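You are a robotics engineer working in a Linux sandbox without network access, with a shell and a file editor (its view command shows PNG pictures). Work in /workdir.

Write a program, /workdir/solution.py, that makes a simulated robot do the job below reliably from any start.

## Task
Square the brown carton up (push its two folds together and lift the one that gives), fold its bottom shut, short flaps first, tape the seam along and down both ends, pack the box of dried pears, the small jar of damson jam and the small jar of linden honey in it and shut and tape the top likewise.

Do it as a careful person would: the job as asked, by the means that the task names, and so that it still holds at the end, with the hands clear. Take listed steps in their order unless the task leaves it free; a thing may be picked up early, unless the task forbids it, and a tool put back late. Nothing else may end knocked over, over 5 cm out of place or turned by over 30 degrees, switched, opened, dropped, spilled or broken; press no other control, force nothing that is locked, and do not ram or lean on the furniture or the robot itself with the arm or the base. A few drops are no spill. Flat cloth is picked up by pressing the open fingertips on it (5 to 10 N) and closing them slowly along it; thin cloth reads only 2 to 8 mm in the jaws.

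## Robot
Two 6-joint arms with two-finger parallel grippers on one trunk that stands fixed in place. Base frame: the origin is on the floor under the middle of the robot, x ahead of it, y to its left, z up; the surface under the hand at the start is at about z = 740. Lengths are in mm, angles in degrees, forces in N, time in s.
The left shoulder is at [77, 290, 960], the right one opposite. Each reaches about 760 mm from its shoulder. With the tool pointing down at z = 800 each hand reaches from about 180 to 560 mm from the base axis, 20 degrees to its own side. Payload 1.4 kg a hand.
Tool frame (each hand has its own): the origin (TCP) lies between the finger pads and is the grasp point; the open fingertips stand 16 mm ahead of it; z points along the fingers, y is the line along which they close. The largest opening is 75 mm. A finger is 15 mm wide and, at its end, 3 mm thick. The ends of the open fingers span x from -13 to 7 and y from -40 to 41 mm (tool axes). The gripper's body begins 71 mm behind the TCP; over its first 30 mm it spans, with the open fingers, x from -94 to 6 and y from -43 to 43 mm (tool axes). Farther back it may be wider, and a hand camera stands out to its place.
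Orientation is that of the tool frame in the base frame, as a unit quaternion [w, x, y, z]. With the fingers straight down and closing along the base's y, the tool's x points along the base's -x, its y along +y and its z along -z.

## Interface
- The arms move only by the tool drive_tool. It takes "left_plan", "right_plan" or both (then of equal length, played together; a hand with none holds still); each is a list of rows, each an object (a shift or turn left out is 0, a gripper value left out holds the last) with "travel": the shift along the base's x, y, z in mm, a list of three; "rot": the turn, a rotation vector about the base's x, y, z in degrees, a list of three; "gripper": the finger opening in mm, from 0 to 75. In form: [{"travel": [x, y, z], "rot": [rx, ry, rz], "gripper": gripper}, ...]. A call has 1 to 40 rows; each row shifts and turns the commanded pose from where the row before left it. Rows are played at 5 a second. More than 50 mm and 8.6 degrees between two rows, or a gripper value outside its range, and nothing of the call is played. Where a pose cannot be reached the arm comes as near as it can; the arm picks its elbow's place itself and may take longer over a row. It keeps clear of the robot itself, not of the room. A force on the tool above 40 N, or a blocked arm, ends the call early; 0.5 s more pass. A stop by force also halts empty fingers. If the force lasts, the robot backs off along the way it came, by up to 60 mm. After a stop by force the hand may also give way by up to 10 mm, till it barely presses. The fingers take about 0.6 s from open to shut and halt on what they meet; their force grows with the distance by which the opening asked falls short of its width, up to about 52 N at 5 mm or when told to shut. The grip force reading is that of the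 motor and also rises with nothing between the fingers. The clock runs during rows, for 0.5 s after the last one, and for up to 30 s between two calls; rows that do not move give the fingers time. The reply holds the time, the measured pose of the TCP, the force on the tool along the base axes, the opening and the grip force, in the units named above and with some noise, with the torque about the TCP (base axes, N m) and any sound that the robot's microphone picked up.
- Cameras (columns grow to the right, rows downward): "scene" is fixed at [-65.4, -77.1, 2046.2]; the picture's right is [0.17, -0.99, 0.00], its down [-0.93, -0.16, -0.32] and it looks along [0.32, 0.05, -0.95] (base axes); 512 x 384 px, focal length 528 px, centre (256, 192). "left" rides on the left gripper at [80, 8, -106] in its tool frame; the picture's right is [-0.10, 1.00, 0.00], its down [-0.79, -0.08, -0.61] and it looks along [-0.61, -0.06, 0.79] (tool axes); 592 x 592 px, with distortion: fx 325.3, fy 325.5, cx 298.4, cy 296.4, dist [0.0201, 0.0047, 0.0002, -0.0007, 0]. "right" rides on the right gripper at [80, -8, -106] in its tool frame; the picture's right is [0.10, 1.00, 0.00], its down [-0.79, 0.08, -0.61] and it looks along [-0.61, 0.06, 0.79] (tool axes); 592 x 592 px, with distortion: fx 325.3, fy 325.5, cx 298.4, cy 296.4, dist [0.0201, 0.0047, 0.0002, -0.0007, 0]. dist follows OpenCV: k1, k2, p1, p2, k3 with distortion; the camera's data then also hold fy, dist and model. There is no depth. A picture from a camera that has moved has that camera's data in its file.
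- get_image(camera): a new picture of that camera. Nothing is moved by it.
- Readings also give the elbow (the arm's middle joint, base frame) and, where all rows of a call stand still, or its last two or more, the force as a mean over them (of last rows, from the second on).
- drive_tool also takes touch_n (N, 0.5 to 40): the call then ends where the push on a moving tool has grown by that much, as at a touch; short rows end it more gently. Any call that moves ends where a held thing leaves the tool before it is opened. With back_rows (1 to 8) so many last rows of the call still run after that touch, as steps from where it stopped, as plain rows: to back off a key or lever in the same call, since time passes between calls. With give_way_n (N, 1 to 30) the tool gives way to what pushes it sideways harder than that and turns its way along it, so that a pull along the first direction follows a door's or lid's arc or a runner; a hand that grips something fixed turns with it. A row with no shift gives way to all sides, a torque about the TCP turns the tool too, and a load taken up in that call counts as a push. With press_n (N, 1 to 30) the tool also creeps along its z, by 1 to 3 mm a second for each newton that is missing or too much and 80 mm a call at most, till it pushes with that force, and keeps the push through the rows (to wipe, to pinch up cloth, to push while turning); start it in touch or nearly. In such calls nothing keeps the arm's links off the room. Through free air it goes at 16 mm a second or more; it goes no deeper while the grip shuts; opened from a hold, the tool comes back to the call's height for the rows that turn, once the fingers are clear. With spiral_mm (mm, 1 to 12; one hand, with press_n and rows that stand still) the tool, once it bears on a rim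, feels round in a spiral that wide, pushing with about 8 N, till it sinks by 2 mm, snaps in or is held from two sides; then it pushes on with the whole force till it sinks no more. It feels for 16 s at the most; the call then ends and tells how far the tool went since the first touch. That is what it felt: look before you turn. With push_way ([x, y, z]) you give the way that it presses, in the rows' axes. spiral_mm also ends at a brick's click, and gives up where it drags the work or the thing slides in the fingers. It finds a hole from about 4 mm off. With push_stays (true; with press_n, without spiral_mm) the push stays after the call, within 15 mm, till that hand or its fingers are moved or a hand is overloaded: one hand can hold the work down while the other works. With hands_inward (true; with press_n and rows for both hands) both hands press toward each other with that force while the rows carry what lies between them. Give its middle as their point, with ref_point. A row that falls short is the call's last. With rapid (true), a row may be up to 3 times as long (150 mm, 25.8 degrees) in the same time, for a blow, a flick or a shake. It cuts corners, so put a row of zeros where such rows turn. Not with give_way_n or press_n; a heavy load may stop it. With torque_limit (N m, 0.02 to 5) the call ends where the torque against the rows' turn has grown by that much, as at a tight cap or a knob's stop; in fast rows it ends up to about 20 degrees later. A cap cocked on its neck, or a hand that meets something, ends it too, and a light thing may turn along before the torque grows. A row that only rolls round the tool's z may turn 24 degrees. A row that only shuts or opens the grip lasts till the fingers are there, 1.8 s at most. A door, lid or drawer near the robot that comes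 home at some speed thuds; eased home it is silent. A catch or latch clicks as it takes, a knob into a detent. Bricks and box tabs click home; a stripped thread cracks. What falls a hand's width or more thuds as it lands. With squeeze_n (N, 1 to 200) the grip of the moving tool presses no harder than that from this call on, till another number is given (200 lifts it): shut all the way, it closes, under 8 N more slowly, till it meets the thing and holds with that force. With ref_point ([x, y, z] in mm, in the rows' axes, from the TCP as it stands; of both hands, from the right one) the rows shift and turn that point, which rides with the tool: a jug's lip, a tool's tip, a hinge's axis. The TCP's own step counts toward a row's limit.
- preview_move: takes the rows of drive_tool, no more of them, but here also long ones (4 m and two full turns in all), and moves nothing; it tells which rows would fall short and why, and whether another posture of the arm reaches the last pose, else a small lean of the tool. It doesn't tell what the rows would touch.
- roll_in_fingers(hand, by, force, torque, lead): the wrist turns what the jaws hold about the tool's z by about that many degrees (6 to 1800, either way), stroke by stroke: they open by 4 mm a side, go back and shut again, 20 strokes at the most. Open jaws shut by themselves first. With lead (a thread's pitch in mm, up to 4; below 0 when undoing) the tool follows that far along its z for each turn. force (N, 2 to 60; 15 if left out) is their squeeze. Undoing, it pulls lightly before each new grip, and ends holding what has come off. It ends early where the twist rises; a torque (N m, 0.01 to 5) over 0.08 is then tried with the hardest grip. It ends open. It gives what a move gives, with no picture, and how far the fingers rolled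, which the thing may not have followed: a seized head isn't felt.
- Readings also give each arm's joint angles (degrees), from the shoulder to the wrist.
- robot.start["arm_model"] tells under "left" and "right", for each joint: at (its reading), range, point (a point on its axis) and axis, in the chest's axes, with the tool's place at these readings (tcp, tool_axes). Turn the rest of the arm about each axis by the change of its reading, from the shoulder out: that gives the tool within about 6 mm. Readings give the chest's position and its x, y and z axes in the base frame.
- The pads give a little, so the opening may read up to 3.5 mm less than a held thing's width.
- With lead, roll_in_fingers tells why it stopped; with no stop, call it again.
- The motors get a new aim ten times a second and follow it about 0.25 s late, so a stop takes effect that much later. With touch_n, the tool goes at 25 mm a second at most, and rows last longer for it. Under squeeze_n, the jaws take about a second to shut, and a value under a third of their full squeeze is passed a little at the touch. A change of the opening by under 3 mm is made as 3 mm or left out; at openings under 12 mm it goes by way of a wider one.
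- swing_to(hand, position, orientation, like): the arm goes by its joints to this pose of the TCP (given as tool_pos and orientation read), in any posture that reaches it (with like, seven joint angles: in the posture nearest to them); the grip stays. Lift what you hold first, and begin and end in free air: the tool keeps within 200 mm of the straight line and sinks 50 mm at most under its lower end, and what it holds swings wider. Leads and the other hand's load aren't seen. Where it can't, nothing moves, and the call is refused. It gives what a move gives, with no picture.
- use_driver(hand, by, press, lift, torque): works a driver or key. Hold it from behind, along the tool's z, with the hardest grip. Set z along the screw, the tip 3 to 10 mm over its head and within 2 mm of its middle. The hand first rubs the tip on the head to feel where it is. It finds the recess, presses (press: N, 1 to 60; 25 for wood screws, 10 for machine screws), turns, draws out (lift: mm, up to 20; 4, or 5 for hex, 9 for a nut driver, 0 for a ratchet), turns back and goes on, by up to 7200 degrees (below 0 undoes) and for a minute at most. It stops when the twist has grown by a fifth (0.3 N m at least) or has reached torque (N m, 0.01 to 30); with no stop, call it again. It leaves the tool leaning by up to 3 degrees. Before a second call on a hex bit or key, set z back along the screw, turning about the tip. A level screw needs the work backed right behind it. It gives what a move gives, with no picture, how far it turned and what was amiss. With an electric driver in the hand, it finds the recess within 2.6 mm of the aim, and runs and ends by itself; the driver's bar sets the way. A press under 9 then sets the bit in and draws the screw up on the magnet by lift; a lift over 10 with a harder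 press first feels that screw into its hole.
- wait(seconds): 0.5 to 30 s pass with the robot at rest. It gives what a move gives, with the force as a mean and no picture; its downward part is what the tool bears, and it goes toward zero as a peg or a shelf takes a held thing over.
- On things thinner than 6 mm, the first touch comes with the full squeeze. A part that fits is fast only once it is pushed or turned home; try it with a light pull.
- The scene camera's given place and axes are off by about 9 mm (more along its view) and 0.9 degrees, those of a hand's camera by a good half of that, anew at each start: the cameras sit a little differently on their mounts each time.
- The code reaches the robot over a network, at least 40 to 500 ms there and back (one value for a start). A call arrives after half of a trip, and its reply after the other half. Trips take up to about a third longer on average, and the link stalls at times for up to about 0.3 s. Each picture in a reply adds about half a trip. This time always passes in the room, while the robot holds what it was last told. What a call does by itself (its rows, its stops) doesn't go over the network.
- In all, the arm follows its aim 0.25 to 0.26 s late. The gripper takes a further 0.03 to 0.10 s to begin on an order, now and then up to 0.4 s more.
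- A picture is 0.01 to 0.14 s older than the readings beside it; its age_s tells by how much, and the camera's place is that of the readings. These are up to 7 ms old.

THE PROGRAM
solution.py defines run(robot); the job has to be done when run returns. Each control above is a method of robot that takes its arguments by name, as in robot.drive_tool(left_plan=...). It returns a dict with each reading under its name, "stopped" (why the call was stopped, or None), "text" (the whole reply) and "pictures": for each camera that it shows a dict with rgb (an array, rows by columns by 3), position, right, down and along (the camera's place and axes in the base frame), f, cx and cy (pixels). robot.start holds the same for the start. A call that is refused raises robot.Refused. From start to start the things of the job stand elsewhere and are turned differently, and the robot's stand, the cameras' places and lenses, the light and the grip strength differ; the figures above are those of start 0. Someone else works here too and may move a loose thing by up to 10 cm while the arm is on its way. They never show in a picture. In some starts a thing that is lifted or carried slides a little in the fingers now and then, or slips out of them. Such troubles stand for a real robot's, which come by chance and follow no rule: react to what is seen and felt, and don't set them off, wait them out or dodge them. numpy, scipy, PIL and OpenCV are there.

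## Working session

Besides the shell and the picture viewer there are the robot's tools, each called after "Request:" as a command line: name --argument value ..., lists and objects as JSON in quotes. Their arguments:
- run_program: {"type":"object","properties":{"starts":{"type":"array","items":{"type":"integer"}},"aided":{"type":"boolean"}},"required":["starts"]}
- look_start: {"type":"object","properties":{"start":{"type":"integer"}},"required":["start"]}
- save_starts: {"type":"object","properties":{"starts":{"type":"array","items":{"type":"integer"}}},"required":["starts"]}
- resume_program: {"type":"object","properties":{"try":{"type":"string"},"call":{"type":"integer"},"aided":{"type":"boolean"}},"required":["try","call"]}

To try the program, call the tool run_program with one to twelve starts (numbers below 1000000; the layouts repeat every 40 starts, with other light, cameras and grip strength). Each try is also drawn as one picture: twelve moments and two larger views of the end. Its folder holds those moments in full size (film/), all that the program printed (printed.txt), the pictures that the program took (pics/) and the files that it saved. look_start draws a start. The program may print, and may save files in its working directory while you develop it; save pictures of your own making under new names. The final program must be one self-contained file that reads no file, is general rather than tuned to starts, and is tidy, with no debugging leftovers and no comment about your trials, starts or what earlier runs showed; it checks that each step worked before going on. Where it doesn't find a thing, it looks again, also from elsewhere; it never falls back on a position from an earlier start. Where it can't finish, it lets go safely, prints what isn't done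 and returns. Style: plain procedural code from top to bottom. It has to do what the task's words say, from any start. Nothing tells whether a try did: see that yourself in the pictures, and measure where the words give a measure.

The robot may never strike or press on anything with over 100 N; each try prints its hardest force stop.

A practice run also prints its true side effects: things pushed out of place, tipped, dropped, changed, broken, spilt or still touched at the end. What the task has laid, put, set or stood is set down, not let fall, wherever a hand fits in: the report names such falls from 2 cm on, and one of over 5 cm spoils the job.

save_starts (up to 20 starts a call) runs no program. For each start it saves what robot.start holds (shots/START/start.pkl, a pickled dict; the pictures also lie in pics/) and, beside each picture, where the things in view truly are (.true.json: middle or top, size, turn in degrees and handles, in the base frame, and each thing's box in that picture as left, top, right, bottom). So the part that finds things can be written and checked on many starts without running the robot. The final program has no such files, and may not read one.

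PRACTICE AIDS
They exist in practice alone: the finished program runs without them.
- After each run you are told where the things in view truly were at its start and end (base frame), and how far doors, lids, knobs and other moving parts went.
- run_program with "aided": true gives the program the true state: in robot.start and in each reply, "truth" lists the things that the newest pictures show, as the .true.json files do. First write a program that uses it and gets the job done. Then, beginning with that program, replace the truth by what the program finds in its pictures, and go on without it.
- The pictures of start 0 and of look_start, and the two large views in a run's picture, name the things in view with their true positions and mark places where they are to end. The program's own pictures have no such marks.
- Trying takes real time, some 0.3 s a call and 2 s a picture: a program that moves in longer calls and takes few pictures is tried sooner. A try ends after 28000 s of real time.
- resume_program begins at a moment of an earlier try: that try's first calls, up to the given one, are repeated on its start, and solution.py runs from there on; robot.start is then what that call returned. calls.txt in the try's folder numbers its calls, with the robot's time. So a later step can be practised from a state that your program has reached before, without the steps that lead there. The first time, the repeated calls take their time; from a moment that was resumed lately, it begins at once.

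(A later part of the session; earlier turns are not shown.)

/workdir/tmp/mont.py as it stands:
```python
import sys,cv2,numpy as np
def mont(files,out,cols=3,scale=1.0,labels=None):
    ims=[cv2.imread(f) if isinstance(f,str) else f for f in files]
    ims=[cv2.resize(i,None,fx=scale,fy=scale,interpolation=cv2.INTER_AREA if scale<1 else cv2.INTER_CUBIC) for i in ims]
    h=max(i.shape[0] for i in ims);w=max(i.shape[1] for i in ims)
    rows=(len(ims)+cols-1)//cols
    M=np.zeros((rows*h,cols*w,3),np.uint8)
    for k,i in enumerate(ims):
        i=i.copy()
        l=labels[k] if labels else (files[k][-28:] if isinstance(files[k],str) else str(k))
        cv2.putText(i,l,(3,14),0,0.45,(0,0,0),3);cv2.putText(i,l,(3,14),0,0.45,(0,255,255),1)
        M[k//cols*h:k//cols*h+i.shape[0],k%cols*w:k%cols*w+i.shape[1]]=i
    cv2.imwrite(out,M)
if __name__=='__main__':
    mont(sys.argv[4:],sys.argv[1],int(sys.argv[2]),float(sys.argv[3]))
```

View /workdir/tmp/a.png

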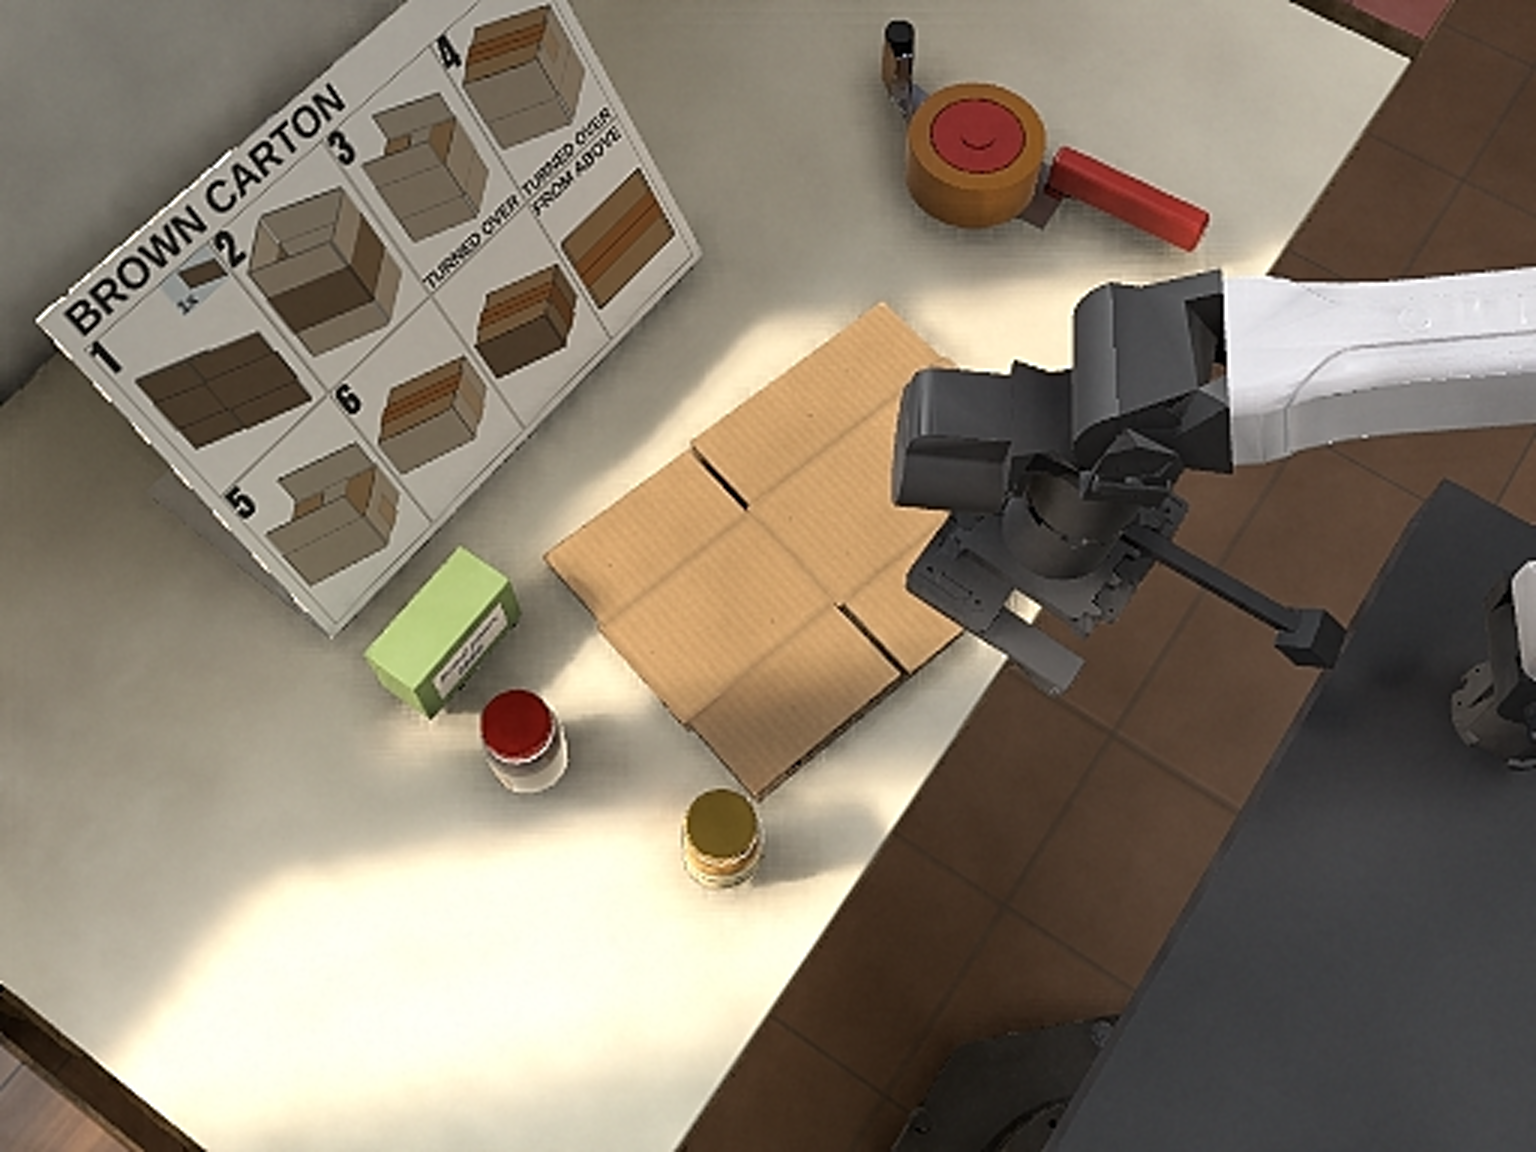

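```bash
cd /workdir; python3 -c "
import json,pickle,numpy as np
for s in range(40):
    T={}
    for c in ['scene','left','right']:
        for t in json.load(open(f'shots/{s}/pics/000_{c}.true.json'))['things']: T[t['name']]=t
    d=pickle.load(open(f'shots/{s}/start.pkl','rb'))
    def f(n):
        t=T.get(n)
        if not t: return '-'
        c=t.get('centre',t.get('top'))
        return '%d,%d,%d/%d'%(c[0],c[1],c[2],t['yaw'])
    print(s,'C',f('brown carton inside'),'G',f('red tape gun'),'L',f('carton leaflet'),'chest',d['chest position'],'sh',d['arm_model']['left']['point'][0],d['arm_model']['right']['point'][0],'cam',d['pictures']['scene']['position'].astype(int),d['pictures']['scene']['f'],np.array(d['left_tool_pos'],int),np.array(d['right_tool_pos'],int))
"
python3 tmp/mont.py tmp/m.png 4 0.75 $(for i in $(seq 12 39); do echo shots/$i/pics/000_scene.png; done)
```

```text
0 C 320,-163,813/-3 G 451,-459,769/10 L 696,-101,873/-80 chest [0.1, 0.1, 960.0] sh [60.0, 300.0, -40.9] [60.0, -300.0, -40.9] cam [ -65  -77 2046] 527.5 [312 116 970] [319 -97 969]
1 C 403,-43,813/-75 G - L - chest [0.2, -0.1, 960.1] sh [60.0, 300.0, -40.9] [60.0, -300.0, -40.9] cam [ 280 -689 1485] 481.4 [249 479 965] [ 316 -100  969]
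2 C 260,-180,813/-74 G 418,-563,769/21 L - chest [0.1, 0.2, 960.0] sh [60.0, 300.0, -40.9] [60.0, -300.0, -40.9] cam [ 243  273 1797] 480.5 [285 424 967] [ 358 -241  969]
3 C 308,-162,813/-71 G 401,-527,769/16 L - chest [0.0, -0.0, 960.0] sh [60.0, 300.0, -40.9] [60.0, -300.0, -40.9] cam [ 195   53 1864] 449.3 [283 429 992] [ 334 -206  968]
4 C 480,-131,813/-105 G - L - chest [-0.1, -0.0, 960.0] sh [60.0, 300.0, -40.9] [60.0, -300.0, -40.9] cam [ 250  235 1784] 527.5 [279 434 967] [ 295 -155  967]
5 C 334,-223,813/-99 G - L - chest [0.2, 0.2, 960.2] sh [60.0, 300.0, -40.9] [60.0, -300.0, -40.9] cam [ 226  118 1836] 295.5 [299 395 966] [ 302 -253  968]
6 C 504,-82,813/-107 G - L - chest [-0.1, 0.1, 959.8] sh [60.0, 300.0, -40.9] [60.0, -300.0, -40.9] cam [ 220 -342 1738] 462.8 [310 115 970] [ 309 -120  969]
7 C 483,-165,813/-121 G - L - chest [-0.0, -0.0, 960.0] sh [60.0, 300.0, -40.9] [60.0, -300.0, -40.9] cam [ 123  489 1640] 527.5 [284 429 968] [ 331 -216  968]
8 C 396,-32,813/-86 G - L - chest [-0.2, 0.0, 960.0] sh [60.0, 300.0, -40.9] [60.0, -300.0, -40.9] cam [ 368  135 1800] 346.3 [ 286  175 1024] [267 -42 969]
9 C 385,-264,813/-106 G - L - chest [-0.1, 0.1, 959.9] sh [60.0, 300.0, -40.9] [60.0, -300.0, -40.9] cam [ 202  -52 1858] 438.8 [302 392 967] [ 315 -236 1023]
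10 C 471,-184,813/-41 G - L - chest [0.1, 0.0, 960.0] sh [60.0, 300.0, -40.9] [60.0, -300.0, -40.9] cam [ 255 -249 1743] 458.5 [ 264   66 1000] [ 300 -139  969]
11 C 325,-64,813/-139 G 372,-410,769/23 L - chest [0.0, -0.1, 960.0] sh [60.0, 300.0, -40.9] [60.0, -300.0, -40.9] cam [ -56 -899 1756] 527.5 [ 293  158 1000] [259 -74 991]
12 C 476,-86,813/-101 G 497,-446,769/32 L - chest [0.1, 0.1, 960.1] sh [60.0, 300.0, -40.9] [60.0, -300.0, -40.9] cam [ 199  152 1703] 382.5 [343 198 969] [ 305 -133 1008]
13 C 412,-189,813/-4 G 577,-496,769/5 L - chest [0.1, -0.0, 960.0] sh [60.0, 300.0, -40.9] [60.0, -300.0, -40.9] cam [ 198  162 1802] 386.2 [ 274  446 1006] [ 341 -198  968]
14 C 435,-110,813/-111 G - L - chest [-0.1, -0.0, 960.0] sh [60.0, 300.0, -40.9] [60.0, -300.0, -40.9] cam [ 256  286 1763] 437.4 [267 452 965] [ 296 -149 1026]
15 C 441,-119,813/-103 G - L - chest [-0.2, -0.1, 959.9] sh [60.0, 300.0, -40.9] [60.0, -300.0, -40.9] cam [ 400 -328 1724] 444.9 [308 130 969] [ 312 -131  974]
16 C 541,-253,813/-128 G - L - chest [0.1, -0.0, 960.1] sh [60.0, 300.0, -40.9] [60.0, -300.0, -40.9] cam [ 362 -326 1738] 526.9 [264  57 995] [ 340 -243 1011]
17 C 397,-102,813/-105 G - L - chest [-0.2, 0.1, 960.2] sh [60.0, 300.0, -40.9] [60.0, -300.0, -40.9] cam [ 146 -999 1689] 527.5 [ 303  132 1011] [ 316 -105  970]
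18 C 535,-144,813/-140 G - L - chest [0.1, 0.0, 959.9] sh [60.0, 300.0, -40.9] [60.0, -300.0, -40.9] cam [  234 -1046  1605] 527.5 [268 451 968] [ 308 -139  974]
19 C 368,-215,813/-100 G 409,-576,769/10 L - chest [0.0, 0.1, 960.0] sh [60.0, 300.0, -40.9] [60.0, -300.0, -40.9] cam [  57 -195 2105] 527.5 [265  49 972] [ 336 -282  969]
20 C 486,-158,813/-93 G - L - chest [0.1, 0.0, 960.0] sh [60.0, 300.0, -40.9] [60.0, -300.0, -40.9] cam [ 352 -373 1699] 482.3 [263  62 972] [ 294 -157 1000]
21 C 387,-197,813/-63 G 512,-514,769/5 L - chest [-0.0, 0.1, 960.0] sh [60.0, 300.0, -40.9] [60.0, -300.0, -40.9] cam [  49   70 2055] 484.6 [260  81 993] [ 315 -235  968]
22 C 443,-124,813/-79 G - L - chest [-0.1, 0.1, 959.9] sh [60.0, 300.0, -40.9] [60.0, -300.0, -40.9] cam [ 179 -357 2069] 527.5 [258 467 964] [ 312 -117  968]
23 C 387,-147,813/-73 G 556,-476,769/-5 L - chest [-0.1, 0.0, 960.0] sh [60.0, 300.0, -40.9] [60.0, -300.0, -40.9] cam [  98  458 1658] 527.5 [269 452 966] [ 347 -190  967]
24 C 399,-152,813/-81 G - L - chest [-0.1, -0.1, 960.0] sh [60.0, 300.0, -40.9] [60.0, -300.0, -40.9] cam [ 104 -465 2025] 527.5 [307 114 971] [ 296 -151  968]
25 C 237,-57,813/-80 G 357,-406,769/22 L 642,-106,873/-92 chest [0.0, -0.2, 959.9] sh [60.0, 300.0, -40.9] [60.0, -300.0, -40.9] cam [  77   11 1736] 484.3 [314 238 967] [266 -54 968]
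26 C 350,-90,813/-90 G 409,-476,769/10 L - chest [-0.0, -0.1, 960.0] sh [60.0, 300.0, -40.9] [60.0, -300.0, -40.9] cam [  50  255 1777] 484.0 [259 461 990] [ 303 -138  968]
27 C 466,-112,813/172 G 409,-476,769/10 L - chest [0.2, 0.0, 959.9] sh [60.0, 300.0, -40.9] [60.0, -300.0, -40.9] cam [ 162  260 1822] 408.1 [259 463 968] [ 307 -130 1002]
28 C 450,-192,813/-91 G - L - chest [0.1, -0.2, 960.1] sh [60.0, 300.0, -40.9] [60.0, -300.0, -40.9] cam [ 241 -180 1823] 428.8 [278 433 965] [ 302 -138  969]
29 C 434,-124,813/-96 G 470,-448,769/-7 L - chest [-0.0, -0.1, 960.1] sh [60.0, 300.0, -40.9] [60.0, -300.0, -40.9] cam [ 139 -270 2150] 527.5 [257 469 968] [ 313 -113  969]
30 C 442,-152,813/-67 G 515,-450,769/19 L - chest [-0.0, 0.0, 959.9] sh [60.0, 300.0, -40.9] [60.0, -300.0, -40.9] cam [ 166  137 1816] 421.8 [261 459 967] [ 303 -133  999]
31 C 299,-246,813/-26 G 505,-563,769/10 L - chest [-0.0, -0.1, 960.0] sh [60.0, 300.0, -40.9] [60.0, -300.0, -40.9] cam [ 149  192 1758] 434.5 [296 399 966] [ 300 -255  968]
32 C 405,-238,813/-74 G 503,-538,769/19 L - chest [0.2, -0.1, 960.1] sh [60.0, 300.0, -40.9] [60.0, -300.0, -40.9] cam [ 122 -217 1872] 392.8 [293 406 967] [ 313 -239  968]
33 C 374,-94,813/-95 G - L - chest [-0.1, 0.0, 959.9] sh [60.0, 300.0, -40.9] [60.0, -300.0, -40.9] cam [ 374 -386 1713] 459.1 [295 154 968] [ 307 -125 1002]
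34 C 379,-122,813/-85 G - L - chest [0.1, 0.0, 960.0] sh [60.0, 300.0, -40.9] [60.0, -300.0, -40.9] cam [ 170  326 2057] 527.5 [319  95 969] [ 304 -131  968]
35 C 340,-65,813/-105 G 449,-401,769/11 L - chest [-0.1, -0.1, 959.9] sh [60.0, 300.0, -40.9] [60.0, -300.0, -40.9] cam [ 212  215 1667] 432.0 [300 140 968] [ 255  -90 1016]
36 C 352,-219,813/-76 G 403,-588,769/-12 L 778,-313,873/-93 chest [0.0, -0.0, 959.8] sh [60.0, 300.0, -40.9] [60.0, -300.0, -40.9] cam [  21  -74 1734] 509.4 [268  55 970] [ 349 -278  968]
37 C 311,-125,813/-74 G 429,-468,769/14 L - chest [0.1, -0.0, 960.0] sh [60.0, 300.0, -40.9] [60.0, -300.0, -40.9] cam [  69   31 1733] 390.1 [308 121 969] [ 281 -178 1004]
38 C 325,-147,813/-103 G 467,-547,769/6 L 732,-229,873/-94 chest [0.1, 0.0, 959.9] sh [60.0, 300.0, -40.9] [60.0, -300.0, -40.9] cam [ -19  315 2094] 527.5 [278 435 966] [ 324 -224  993]
39 C 393,-114,813/-117 G - L - chest [0.0, -0.0, 960.0] sh [60.0, 300.0, -40.9] [60.0, -300.0, -40.9] cam [ 231 -289 1803] 504.4 [302 139 968] [ 313 -112  968]
```

View /workdir/tmp/m.png

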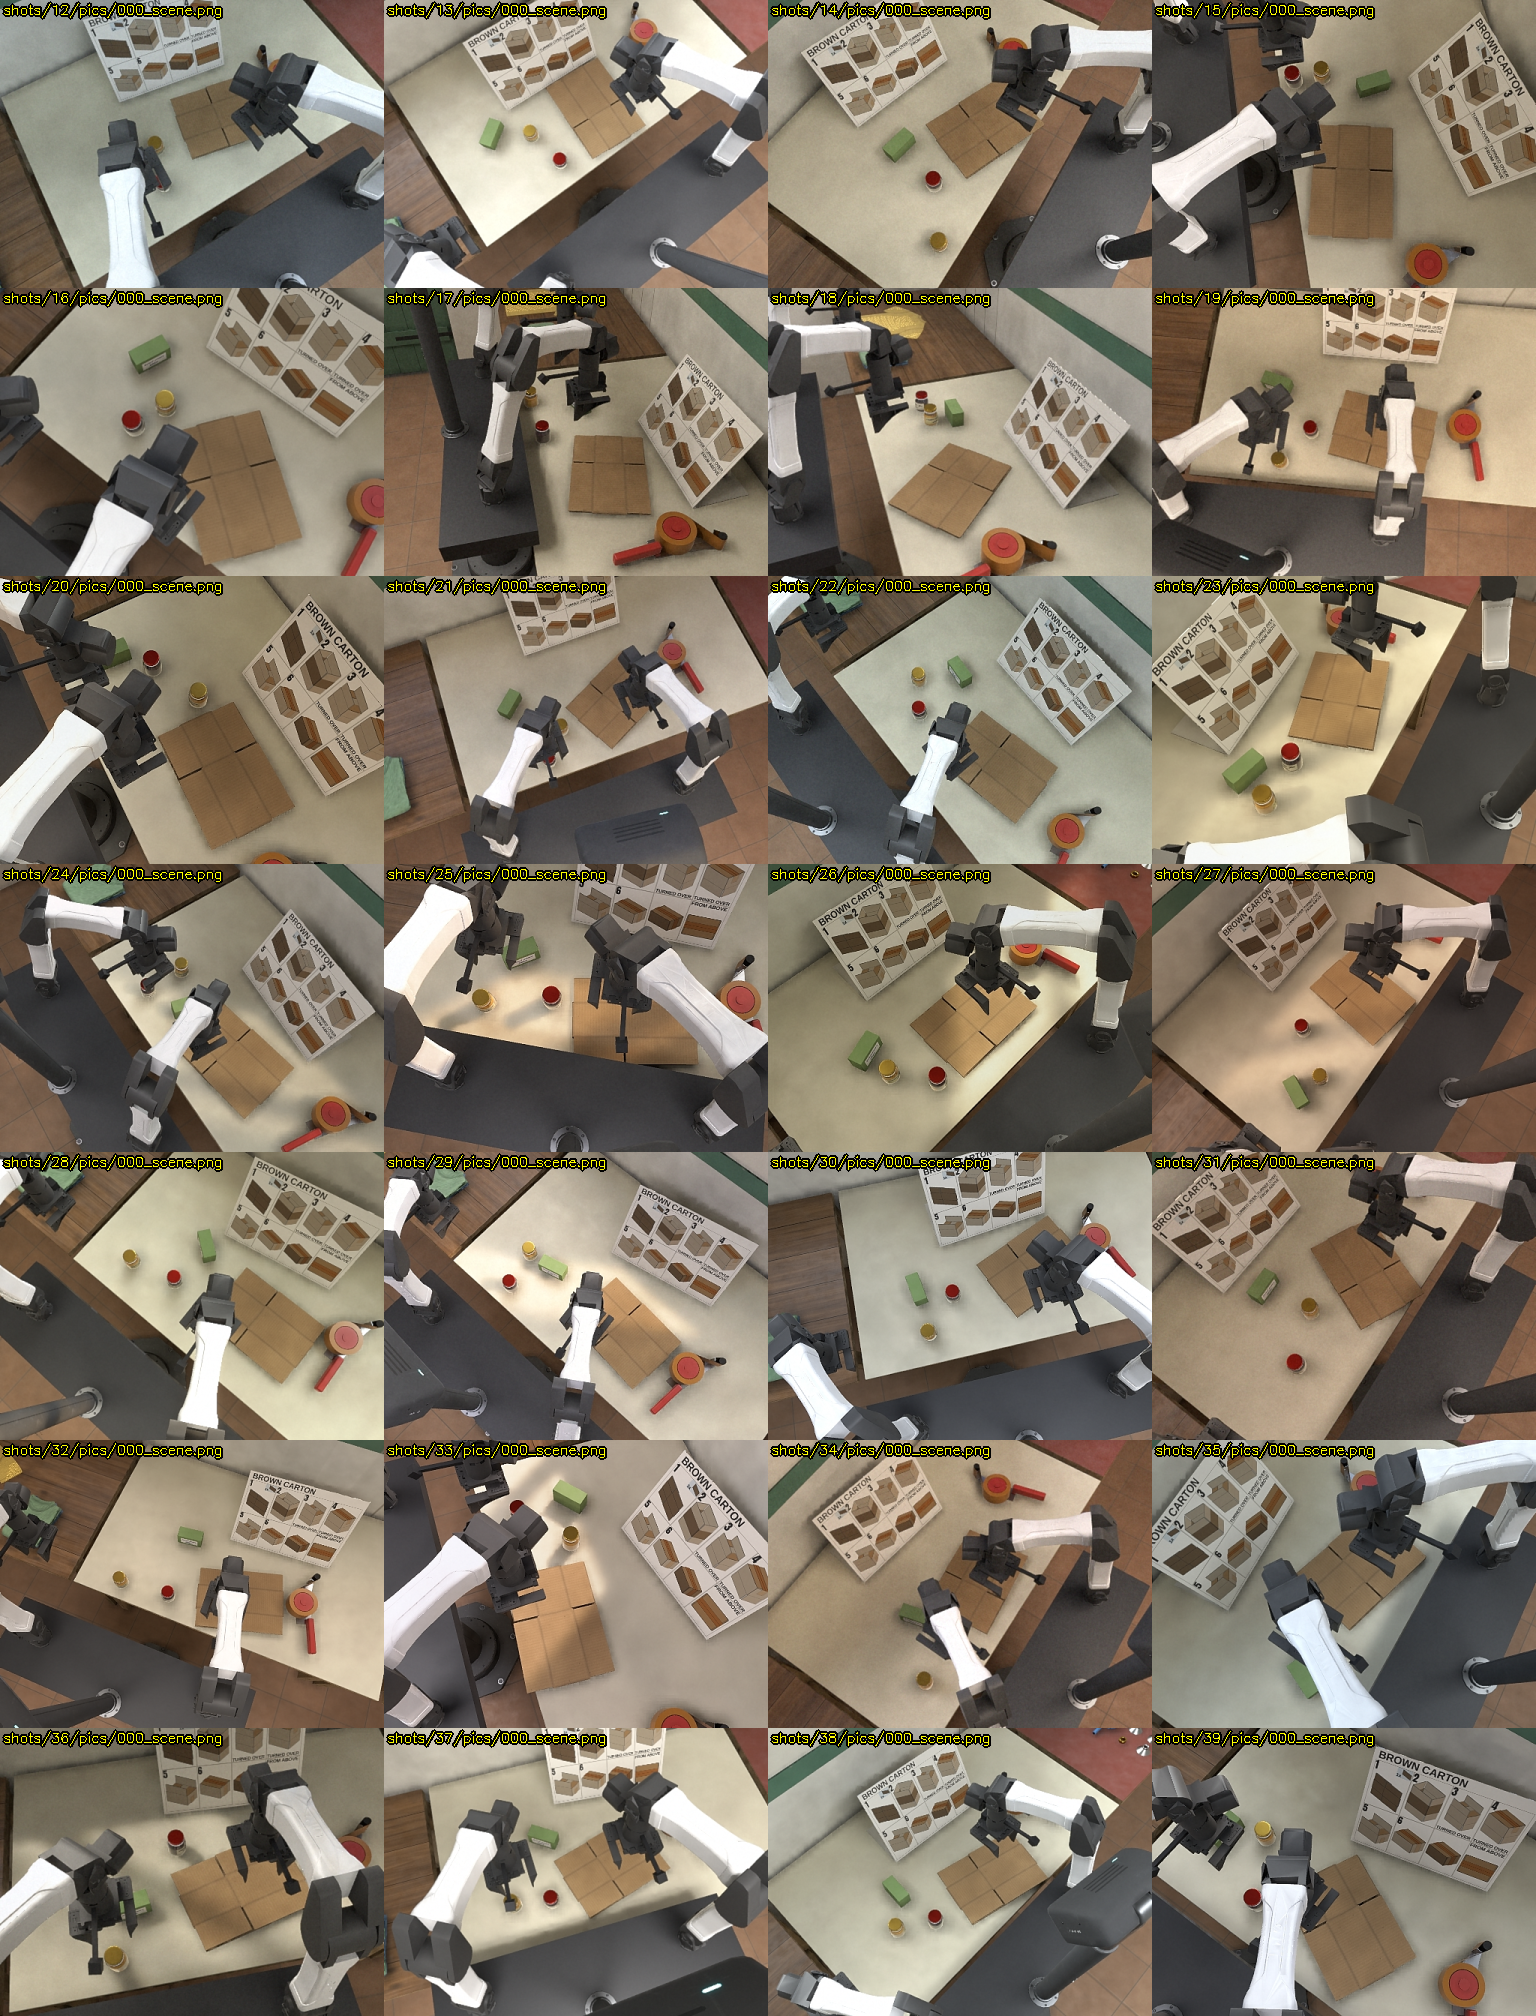

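```bash
cd /workdir; cat > tmp/kin0.py <<'E'
import pickle,numpy as np
from scipy.spatial.transform import Rotation as Rot
np.set_printoptions(precision=2,suppress=True,linewidth=150)
def fk(m,q):
    R=np.eye(3);t=np.zeros(3);P=[];A=[]
    for a,p,ax,qq in zip(m['at'],m['point'],m['axis'],q):
        p=np.array(p);ax=np.array(ax)
        P.append(R@p+t);A.append(R@ax)
        r=Rot.from_rotvec(ax*np.radians(qq-a)).as_matrix()
        t=t+R@(p-r@p);R=R@r
    return R@np.array(m['tcp'])+t,R@np.array(m['tool_axes']).T,np.array(P),np.array(A)
for s in [0,5]:
    d=pickle.load(open(f'shots/{s}/start.pkl','rb'))
    for h in ['left','right']:
        m=d['arm_model'][h]
        p,R,P,A=fk(m,[0,0,0,90,0,90,0])
        print(h,m['at']);print(np.c_[P,A]);print(p);print(R)
E
python3 tmp/kin0.py
```

```text
left [31.45, 16.54, 0.0, 87.73, 75.49, 89.3, 31.0]
[[ 60.   300.   -40.9    0.     0.    -1.  ]
 [ 79.98 299.91  -0.     0.     1.     0.  ]
 [ 79.98 299.91  -0.     0.     0.     0.  ]
 [ 80.03 299.97 264.04   0.     1.     0.  ]
 [324.98 299.93 323.97   0.     1.     0.  ]
 [398.95 300.01 363.47  -0.    -0.     1.  ]
 [434.29 299.95 324.    -1.     0.    -0.  ]]
[565.22 299.96 280.08]
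[[ 0.  0.  1.]
 [-0.  1. -0.]
 [-1. -0.  0.]]
right [33.96, 20.27, 0.0, 82.92, 76.45, 90.25, 33.06]
[[  60.   -300.    -40.9     0.      0.      1.  ]
 [  80.02 -299.98    0.     -0.      1.      0.  ]
 [  80.02 -299.98    0.      0.      0.      0.  ]
 [  79.96 -299.95  264.03   -0.      1.      0.  ]
 [ 324.96 -299.95  324.02   -0.      1.      0.  ]
 [ 399.01 -299.99  363.55    0.      0.     -1.  ]
 [ 434.27 -300.01  324.03    1.      0.      0.  ]]
[ 565.24 -299.99  280.03]
[[ 0. -0.  1.]
 [-0.  1.  0.]
 [-1. -0.  0.]]
left [-18.34, 7.19, 0.0, 100.2, 73.74, 90.72, -17.61]
[[ 60.   300.   -40.9    0.     0.    -1.  ]
 [ 80.02 300.     0.    -0.     1.     0.  ]
 [ 80.02 300.     0.     0.     0.     0.  ]
 [ 79.96 300.02 263.97  -0.     1.    -0.  ]
 [324.99 300.   324.05  -0.     1.     0.  ]
 [399.02 300.03 363.56  -0.    -0.     1.  ]
 [434.31 300.06 324.05  -1.     0.    -0.  ]]
[565.34 299.97 280.11]
[[ 0.  0.  1.]
 [-0.  1. -0.]
 [-1.  0.  0.]]
right [8.92, 3.75, 0.0, 103.45, 72.51, 89.24, 8.53]
[[  60.   -300.    -40.9     0.      0.      1.  ]
 [  80.04 -300.01   -0.     -0.      1.      0.  ]
 [  80.04 -300.01   -0.      0.      0.      0.  ]
 [  79.99 -299.98  263.96   -0.      1.      0.  ]
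 [ 324.95 -299.91  323.98   -0.      1.      0.  ]
 [ 398.95 -299.99  363.48    0.      0.     -1.  ]
 [ 434.26 -299.96  324.      1.      0.      0.  ]]
[ 565.24 -299.97  280.02]
[[ 0. -0.  1.]
 [-0.  1.  0.]
 [-1. -0.  0.]]
```

```bash
cd /workdir; mkdir -p dev; cat > dev/kin.py <<'E'
import numpy as np
import cv2
from scipy.spatial.transform import Rotation as Rot

UP = np.array([0.0, 0.0, 1.0])
SIDE = {"left": 1.0, "right": -1.0}
JOINT_LOW = np.array([-148.0, -88.0, 2.0, -88.0, 2.0, -118.0])
JOINT_HIGH = np.array([173.0, 118.0, 175.0, 88.0, 178.0, 118.0])


def vec(*a):
    return np.array(a, float)


def unit(v):
    v = np.asarray(v, float)
    return v / np.linalg.norm(v)


def turn(axis, deg):
    return Rot.from_rotvec(unit(axis) * np.radians(deg)).as_matrix()


def frame(z, x):
    """Tool axes with z as given and x as near as possible to the given x."""
    z = unit(z)
    x = unit(np.asarray(x, float) - z * np.dot(x, z))
    return np.column_stack([x, np.cross(z, x), z])


def joints_for(hand, p, R):
    """Joint angles for a tool pose; the elbow's angle is below 14 where the pose is out of reach."""
    s = SIDE[hand]
    w = p - R @ vec(44, 0, 166.25) - vec(60, 300 * s, 960)
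    a = np.arctan2(w[1], w[0])
    local = turn(UP, -np.degrees(a)) @ R
    z = local[:, 2]
    yaw = np.arcsin(np.clip(z[1], -1, 1))
    pitch = np.arctan2(-z[2], z[0])
    r = np.hypot(w[0], w[1]) - 20 - 74 * np.cos(pitch)
    h = w[2] + 74 * np.sin(pitch)
    d = np.hypot(r, h)
    bend = np.arccos(np.clip((d * d - 264 ** 2 - 252.24 ** 2) / (2 * 264 * 252.24), -1, 1))
    q2 = 90 - np.degrees(np.arctan2(h, r) + np.arctan2(252.24 * np.sin(bend), 264 + 252.24 * np.cos(bend)))
    q3 = np.degrees(bend) + 13.76
    q4 = np.degrees(pitch) - q2 - q3 + 90
    y = turn(UP, -np.degrees(yaw)) @ turn((0, 1, 0), -np.degrees(pitch)) @ local[:, 1]
    roll = np.degrees(np.arctan2(y[2], y[1]))
    return vec(-s * np.degrees(a), q2, q3 - max(0.0, d - 516.24), q4, 90 + s * np.degrees(yaw), -s * roll)
E
cat > tmp/t1.py <<'E'
import sys,pickle; sys.path.insert(0,'dev')
from kin import *
np.set_printoptions(precision=1,suppress=True,linewidth=150)
for s in [0,5,8]:
    d=pickle.load(open(f'shots/{s}/start.pkl','rb'))
    for h in SIDE:
        q=d[h+'_orientation'];R=Rot.from_quat(q[1:]+q[:1]).as_matrix()
        print(joints_for(h,np.array(d[h+'_tool_pos']),R),d[h+'_joint angles'])
        c=d['pictures'][h]
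        print('   cam',R.T@(c['position']-d[h+'_tool_pos']),(R.T@c['right']).round(3).tolist(),(R.T@c['along']).round(3).tolist(),c['f'],c['cx'],c['cy'],c['rgb'].shape,c.get('dist').tolist())
E
python3 tmp/t1.py
```

```text
[31.4 16.6 87.7 75.5 89.3 31.1] [31.5, 16.5, 0.0, 87.7, 75.5, 89.3, 31.0]
   cam [  80.9    7.6 -105.5] [-0.1, 0.995, -0.001] [-0.61, -0.061, 0.79] 325.3 298.4 296.4 (592, 592, 3) [0.0201, 0.0047, 0.0002, -0.0007, 0.0]
[33.9 20.4 82.8 76.6 90.2 33. ] [34.0, 20.3, 0.0, 82.9, 76.5, 90.2, 33.1]
   cam [  80.4   -7.9 -106.2] [0.097, 0.995, -0.001] [-0.61, 0.06, 0.79] 325.3 298.4 296.4 (592, 592, 3) [0.0201, 0.0047, 0.0002, -0.0007, 0.0]
[-18.4   7.1 100.3  73.7  90.7 -17.6] [-18.3, 7.2, 0.0, 100.2, 73.7, 90.7, -17.6]
   cam [  78.9    7.  -105. ] [-0.098, 0.995, 0.001] [-0.609, -0.061, 0.79] 325.3 298.4 296.4 (592, 592, 3) [0.0201, 0.0047, 0.0002, -0.0007, 0.0]
[  8.9   3.7 103.5  72.5  89.2   8.5] [8.9, 3.7, 0.0, 103.4, 72.5, 89.2, 8.5]
   cam [  78.9   -7.7 -106.4] [0.097, 0.995, 0.001] [-0.609, 0.059, 0.791] 325.3 298.4 296.4 (592, 592, 3) [0.0201, 0.0047, 0.0002, -0.0007, 0.0]
[24.9  5.9 88.2 85.4 90.1 24.5] [24.9, 5.9, 0.0, 88.1, 85.5, 90.1, 24.5]
   cam [  80.     8.5 -105.9] [-0.097, 0.995, 0.0] [-0.608, -0.059, 0.791] 325.3 298.4 296.4 (592, 592, 3) [0.0201, 0.0047, 0.0002, -0.0007, 0.0]
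[46.1 20.6 82.6 77.9 90.5 45. ] [46.1, 20.5, 0.0, 82.7, 77.8, 90.5, 45.1]
   cam [  80.    -7.4 -106.5] [0.098, 0.995, 0.001] [-0.61, 0.059, 0.79] 325.3 298.4 296.4 (592, 592, 3) [0.0201, 0.0047, 0.0002, -0.0007, 0.0]
```

```bash
cd /workdir; cat > dev/x0.py <<'E'
import os,time,pickle
np.set_printoptions(precision=1,suppress=True,linewidth=150)
def pose(r,h):
    q=list(r[h+'_orientation'])
    return np.array(r[h+'_tool_pos'],float),Rot.from_quat(q[1:]+q[:1]).as_matrix()
def rows(p0,R0,p1,R1,v=30,w=6):
    rv=np.degrees(Rot.from_matrix(R1@R0.T).as_rotvec())
    n=int(max(1,np.ceil(np.linalg.norm(p1-p0)/v),np.ceil(np.linalg.norm(rv)/w)))
    return [{'travel':((p1-p0)/n).tolist(),'rot':(rv/n).tolist()} for _ in range(n)]
def run(robot):
    print(os.getcwd(),[a for a in dir(robot) if not a.startswith('_')])
    r=robot.start
    p,R=pose(r,'right')
    for k in range(3):
        t=time.time()
        r=robot.drive_tool(right_plan=[{'travel':[0,0,0]}]*2)
        print(r['right_tool_pos'],r['left_tool_pos'],list(r['pictures']),time.time()-t)
    print(r['text']);print([k for k in r])
    for k in range(4):
        r=robot.drive_tool(right_plan=[{'travel':[10,0,0]}]*2)
        print(r['right_tool_pos'],r['right_wrist_force'])
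    for k in range(4):
        r=robot.drive_tool(right_plan=[{'travel':[-10,0,0]}]*2)
        print(r['right_tool_pos'],r['right_wrist_force'])
    cam=vec(80,-8,-106);al=vec(-0.61,0.06,0.79)
    def view(target,dist,z,x):
        R1=frame(z,x);return vec(*target)-R1@(cam+al*dist),R1
    views=[view((470,-460,770),300,(-0.1,0,-1),(-1,0,0)),
           view((550,-470,770),220,(-0.1,0,-1),(-1,0,0)),
           view((550,-470,770),210,(0.3,0,-1),(0,1,0)),
           view((550,-470,770),210,(0.3,0,-1),(-0.4,-1,0)),
           view((540,-470,770),210,(0.8,0,-0.6),(1,0,0)),
           ]
    for p1,R1 in views[:4]:
        print('goal',p1,joints_for('right',p1,R1))
        t=time.time()
        r=robot.drive_tool(right_plan=rows(p,R,p1,R1));p,R=p1,R1
        print(r['right_tool_pos'],r['right_joint angles'],r['stopped'],list(r['pictures']),time.time()-t)
        t=time.time()
        g=robot.get_image(camera='right')
        print(list(g),time.time()-t)
    print(g['text'])
    print(robot.preview_move(right_plan=[{'travel':[500,0,0]}]))
E
cat dev/kin.py dev/x0.py > solution.py
```

```text
(no output)
```

Request:
run_program --starts '[0]' --aided true

```text
start 0: the program ran to its end; ended at 31 s after 20 calls; force stops 0; side effects: none; picture: runs/003_start0/film.png
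truly, at the start (base frame, mm): brown carton middle [322.0, -118.0, 742.0], turned -3.0 degrees; box of dried pears middle [477.0, 220.0, 770.0], turned 63.0 degrees; brown carton inside top [320.0, -163.0, 813.0], turned -3.0 degrees; small jar of damson jam middle [380.0, 163.0, 776.0], turned 171.0 degrees; small jar of linden honey middle [363.0, 263.0, 776.0], turned 80.0 degrees; brown carton left wall middle [292.0, -117.0, 748.0], turned to 2.0 degrees (shut 90.0, open 0.0); brown carton left top flap middle [296.0, -34.0, 748.0], turned to 0.0 degrees (shut 90.0, open 0.0); brown carton front top flap middle [326.0, -32.0, 742.0], turned to 0.0 degrees (shut 90.0, open 0.0); brown carton left bottom flap middle [288.0, -199.0, 748.0], turned to 0.0 degrees (shut 90.0, open 0.0); brown carton front bottom flap middle [318.0, -204.0, 742.0], turned to 0.0 degrees (shut 90.0, open 0.0); brown carton back wall middle [462.0, -125.0, 751.0], turned to 178.0 degrees (shut 90.0, open 0.0); brown carton back top flap middle [466.0, -38.0, 751.0], turned to 0.0 degrees (shut 90.0, open 0.0); brown carton back bottom flap middle [458.0, -211.0, 751.0], turned to 0.0 degrees (shut 90.0, open 0.0); carton leaflet middle [696.0, -101.0, 873.0], turned -80.0 degrees; red tape gun middle [451.0, -459.0, 769.0], turned 10.0 degrees
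truly, at the end (base frame, mm): brown carton middle [322.0, -118.0, 742.0], turned -3.0 degrees; box of dried pears middle [477.0, 220.0, 770.0], turned 63.0 degrees; brown carton inside top [320.0, -163.0, 813.0], turned -3.0 degrees; small jar of damson jam middle [380.0, 163.0, 776.0], turned 171.0 degrees; small jar of linden honey middle [363.0, 263.0, 776.0], turned 80.0 degrees; red tape gun middle [451.0, -459.0, 769.0], turned 10.0 degrees; brown carton left top flap middle [296.0, -34.0, 748.0], turned to 0.0 degrees (shut 90.0, open 0.0); brown carton front top flap middle [326.0, -32.0, 742.0], turned to 0.0 degrees (shut 90.0, open 0.0); brown carton back bottom flap middle [458.0, -211.0, 751.0], turned to 0.0 degrees (shut 90.0, open 0.0); brown carton right bottom flap middle [488.0, -208.0, 744.0], turned to -0.0 degrees (shut 90.0, open 0.0); brown carton back top flap middle [466.0, -38.0, 751.0], turned to 0.0 degrees (shut 90.0, open 0.0); brown carton left wall middle [292.0, -117.0, 748.0], turned to 2.0 degrees (shut 90.0, open 0.0); brown carton front bottom flap middle [318.0, -204.0, 742.0], turned to 0.0 degrees (shut 90.0, open 0.0); brown carton back wall middle [462.0, -125.0, 751.0], turned to 178.0 degrees (shut 90.0, open 0.0); brown carton left bottom flap middle [288.0, -199.0, 748.0], turned to 0.0 degrees (shut 90.0, open 0.0)
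truly, parts that move: brown carton left wall turns from 90 (shut) to 0 (open) degrees: 2 at the start, 2 to 2 on the way, 2 at the end; brown carton left top flap turns from 90 (shut) to 0 (open) degrees: 0 at the start, 0 to 0 on the way, 0 at the end; brown carton front top flap turns from 90 (shut) to 0 (open) degrees: 0 at the start, 0 to 0 on the way, 0 at the end; brown carton left bottom flap turns from 90 (shut) to 0 (open) degrees: 0 at the start, 0 to 0 on the way, 0 at the end; brown carton front bottom flap turns from 90 (shut) to 0 (open) degrees: 0 at the start, 0 to 0 on the way, 0 at the end; brown carton back wall turns from 90 (shut) to 0 (open) degrees: 178 at the start, 178 to 178 on the way, 178 at the end; brown carton back top flap turns from 90 (shut) to 0 (open) degrees: 0 at the start, 0 to 0 on the way, 0 at the end; brown carton back bottom flap turns from 90 (shut) to 0 (open) degrees: 0 at the start, 0 to 0 on the way, 0 at the end
8.0], 'yaw': -3.0}, {'name': 'small jar of damson jam', 'centre': [380.0, 163.0, 776.0], 'size': [54.0, 54.0, 72.0], 'yaw': 171.0, 'tilt': 0, 'foot_top_z': [740.0, 812.0]}, {'name': 'small jar of linden honey', 'centre': [363.0, 263.0, 776.0], 'size': [54.0, 54.0, 72.0], 'yaw': 80.0, 'tilt': 0, 'foot_top_z': [740.0, 812.0]}, {'name': 'red tape gun', 'centre': [451.0, -459.0, 769.0], 'size': [307.0, 125.0, 58.0], 'yaw': 10.0, 'tilt': 0, 'foot_top_z': [740.0, 798.0], 'handles': [[362.0, -493.0, 769.0]]}, {'name': 'brown carton left top flap', 'centre': [296.0, -34.0, 748.0], 'handles': [[298.0, -7.0, 748.0]], 'moves': 'turns', 'axis': [-1.0, 0.05, -0.03], 'pivot': [295.0, -70.0, 748.0], 'now': 0.0, 'shut_open': [90.0, 0.0]}, {'name': 'brown carton front top flap', 'centre': [326.0, -32.0, 742.0], 'handles': [[328.0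, -5.0, 742.0]], 'moves': 'turns', 'axis': [1.0, -0.05, 0.0], 'pivot': [325.0, -67.0, 742.0], 'now': 0.0, 'shut_open': [90.0, 0.0]}, {'name': 'brown carton back bottom flap', 'centre': [458.0, -211.0, 751.0], 'handles': [[489.0, -240.0, 751.0]], 'moves': 'turns', 'axis': [1.0, -0.05, 0.0], 'pivot': [460.0, -175.0, 751.0], 'now': 0.0, 'shut_open': [90.0, 0.0]}, {'name': 'brown carton right bottom flap', 'centre': [488.0, -208.0, 744.0], 'handles': [[465.0, -235.0, 743.0]], 'moves': 'turns', 'axis': [-1.0, 0.05, -0.03], 'pivot': [490.0, -173.0, 744.0], 'now': -0.0, 'shut_open': [90.0, 0.0]}, {'name': 'brown carton back top flap', 'centre': [466.0, -38.0, 751.0], 'handles': [[468.0, -11.0, 751.0]], 'moves': 'turns', 'axis': [-1.0, 0.05, 0.0], 'pivot': [465.0, -74.0, 751.0], 'now': 0.0, 'shut_open': [90.0, 0.0]}, {'name': 'brown carton left wall', 'centre': [292.0, -117.0, 748.0], 'moves': 'turns', 'axis': [-0.05, -1.0, 0.0], 'pivot': [362.0, -120.0, 749.0], 'now': 2.0, 'shut_open': [90.0, 0.0]}, {'name': 'brown carton front bottom flap', 'centre': [318.0, -204.0, 742.0], 'handles': [[285.0, -230.0, 742.0]], 'moves': 'turns', 'axis': [-1.0, 0.05, 0.0], 'pivot': [320.0, -169.0, 742.0], 'now': 0.0, 'shut_open': [90.0, 0.0]}, {'name': 'brown carton back wall', 'centre': [462.0, -125.0, 751.0], 'moves': 'turns', 'axis': [-0.05, -1.0, 0.0], 'pivot': [562.0, -129.0, 749.0], 'now': 178.0, 'shut_open': [90.0, 0.0]}, {'name': 'brown carton left bottom flap', 'centre': [288.0, -199.0, 748.0], 'handles': [[309.0, -227.0, 749.0]], 'moves': 'turns', 'axis': [1.0, -0.05, 0.03], 'pivot': [290.0, -163.0, 748.0], 'now': 0.0, 'shut_open': [90.0, 0.0]}], 'pictures': {}}
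```

```bash
cd /workdir; cut -c1-400 runs/003_start0/printed.txt | head -60; cat runs/003_start0/calls.txt | cut -c1-150 | tail -5; ls runs/003_start0 runs/003_start0/*/; python3 tmp/mont.py tmp/m.png 2 1.3 $(ls runs/003_start0/pics/*right.png | tail -4)
```

```text
/workdir/runs/003_start0 ['Refused', 'start']
[319.4, -97.1, 969.7] [312.4, 116.8, 970.5] [] 0.6313841342926025
[319.4, -97.1, 969.7] [312.4, 116.8, 970.5] [] 0.6077406406402588
[319.4, -97.1, 969.7] [312.4, 116.8, 970.5] [] 0.6124670505523682
time_s: 3.4
left_tool_pos: [312.4, 116.8, 970.5]
left_orientation: [-0.001, 0.003, 1.0, -0.006]
left_wrist_force: [0.3, -0.8, -0.2]
left_mean force: [0.08, 0.03, 0.14]
left_wrist_torque: [0.05, 0.02, 0.04]
left_opening: 75.1
left_finger_force: 0.0
left_joint angles: [31.4, 16.5, 0.0, 87.7, 75.5, 89.3, 31.0]
left_elbow: [140.9, 250.0, 1213.1]
right_tool_pos: [319.4, -97.1, 969.7]
right_orientation: [0.004, -0.008, 1.0, 0.0]
right_wrist_force: [-0.2, 0.4, 0.2]
right_mean force: [-0.04, -0.01, -0.06]
right_wrist_torque: [0.05, 0.01, 0.02]
right_opening: 75.1
right_finger_force: 0.0
right_joint angles: [34.0, 20.3, 0.0, 82.9, 76.4, 90.3, 33.1]
right_elbow: [151.9, -238.0, 1208.1]
right joints allow a turn about the tool's z of: [80.0, -160.0]
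chest position: [0.1, 0.1, 960.0]
chest axes: [[1.0, 0.0, 0.0], [0.0, 1.0, 0.0], [0.0, 0.0, 1.0]]
['stopped', 'text', 'time_s', 'left_tool_pos', 'left_orientation', 'left_wrist_force', 'left_mean force', 'left_wrist_torque', 'left_opening', 'left_finger_force', 'left_joint angles', 'left_elbow', 'right_tool_pos', 'right_orientation', 'right_wrist_force', 'right_mean force', 'right_wrist_torque', 'right_opening', 'right_finger_force', 'right_joint angles', 'right_elbow', "right joints allow a t
[336.5, -95.0, 970.3] [-3.7, -1.9, -2.1]
[356.8, -95.1, 971.5] [-3.6, -2.3, -1.9]
[377.1, -95.4, 972.2] [-4.5, -2.2, -1.9]
[398.9, -94.6, 973.4] [-4.8, -2.0, -1.5]
[379.4, -102.5, 961.0] [5.3, 2.1, 1.1]
[359.5, -101.2, 965.4] [4.6, 1.8, 1.6]
[339.8, -101.2, 965.1] [5.3, 1.2, 1.1]
[320.2, -100.5, 965.3] [4.0, 0.9, 1.2]
goal [ 380.5 -470.   910.6] [-24.1  35.5  75.   74.7  92.3 -23.9]
[382.9, -468.4, 912.4] [-24.1, 34.2, 0.0, 76.2, 73.2, 91.7, -22.7] None [] 1.7944309711456299
['stopped', 'text', 'taken', 'truth', 'pictures'] 0.8560678958892822
goal [ 502.8 -475.2  842.9] [-19.2  77.3  -2.9  94.4  91.9 -19.1]
[479.0, -477.8, 859.4] [-20.4, 66.3, 0.0, 30.6, 87.0, 91.6, -20.7] None [] 1.0469772815704346
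['stopped', 'text', 'taken', 'truth', 'pictures'] 0.6864035129547119
goal [ 528.4 -421.9  826.1] [-21.5  42.8  83.6  38.   83.9  69.3]
[494.3, -419.9, 827.6] [-22.9, 38.5, 0.0, 90.1, 38.8, 83.5, 66.1] None [] 2.208636522293091
['stopped', 'text', 'taken', 'truth', 'pictures'] 0.803534984588623
goal [ 520.4 -516.6  823.7] [-22.3  44.9  79.4  40.2  83.7 -90.5]
[490.5, -511.0, 822.7] [-23.1, 40.8, 0.0, 86.2, 40.0, 83.6, -89.4] None [] 3.335909605026245
['stopped', 'text', 'taken', 'truth', 'pictures'] 0.8607861995697021
taken
{'stopped': None, 'text': "right hand would fall short: row 1 (row 1: the arm can't take that pose from this posture; short by 386.0 mm and 0.0 degrees; no clear posture reaches the last pose from here)", 'right hand would fall short': "row 1 (row 1: the arm can't take that pose from this posture; short by 386.0 mm and 0.0 degrees; no clear posture reaches the last pose from here)", 'truth': [{'na
16 23.2 s drive_tool
17 23.5 s get_image
18 29.8 s drive_tool
19 30.2 s get_image
20 30.6 s preview_move
runs/003_start0:
calls.txt
film
film.png
pics
printed.txt
solution.py

runs/003_start0/film/:
00_0s.png
01_6s.png
02_6s.png
03_12s.png
04_12s.png
05_17s.png
06_17s.png
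07_23s.png
08_23s.png
09_30s.png
10_30s.png
11_31s.png

runs/003_start0/pics/:
000_left.json
000_left.png
000_right.json
000_right.png
000_scene.json
000_scene.png
015_right.json
015_right.png
018_right.json
018_right.png
021_right.json
021_right.png
024_right.json
024_right.png
```

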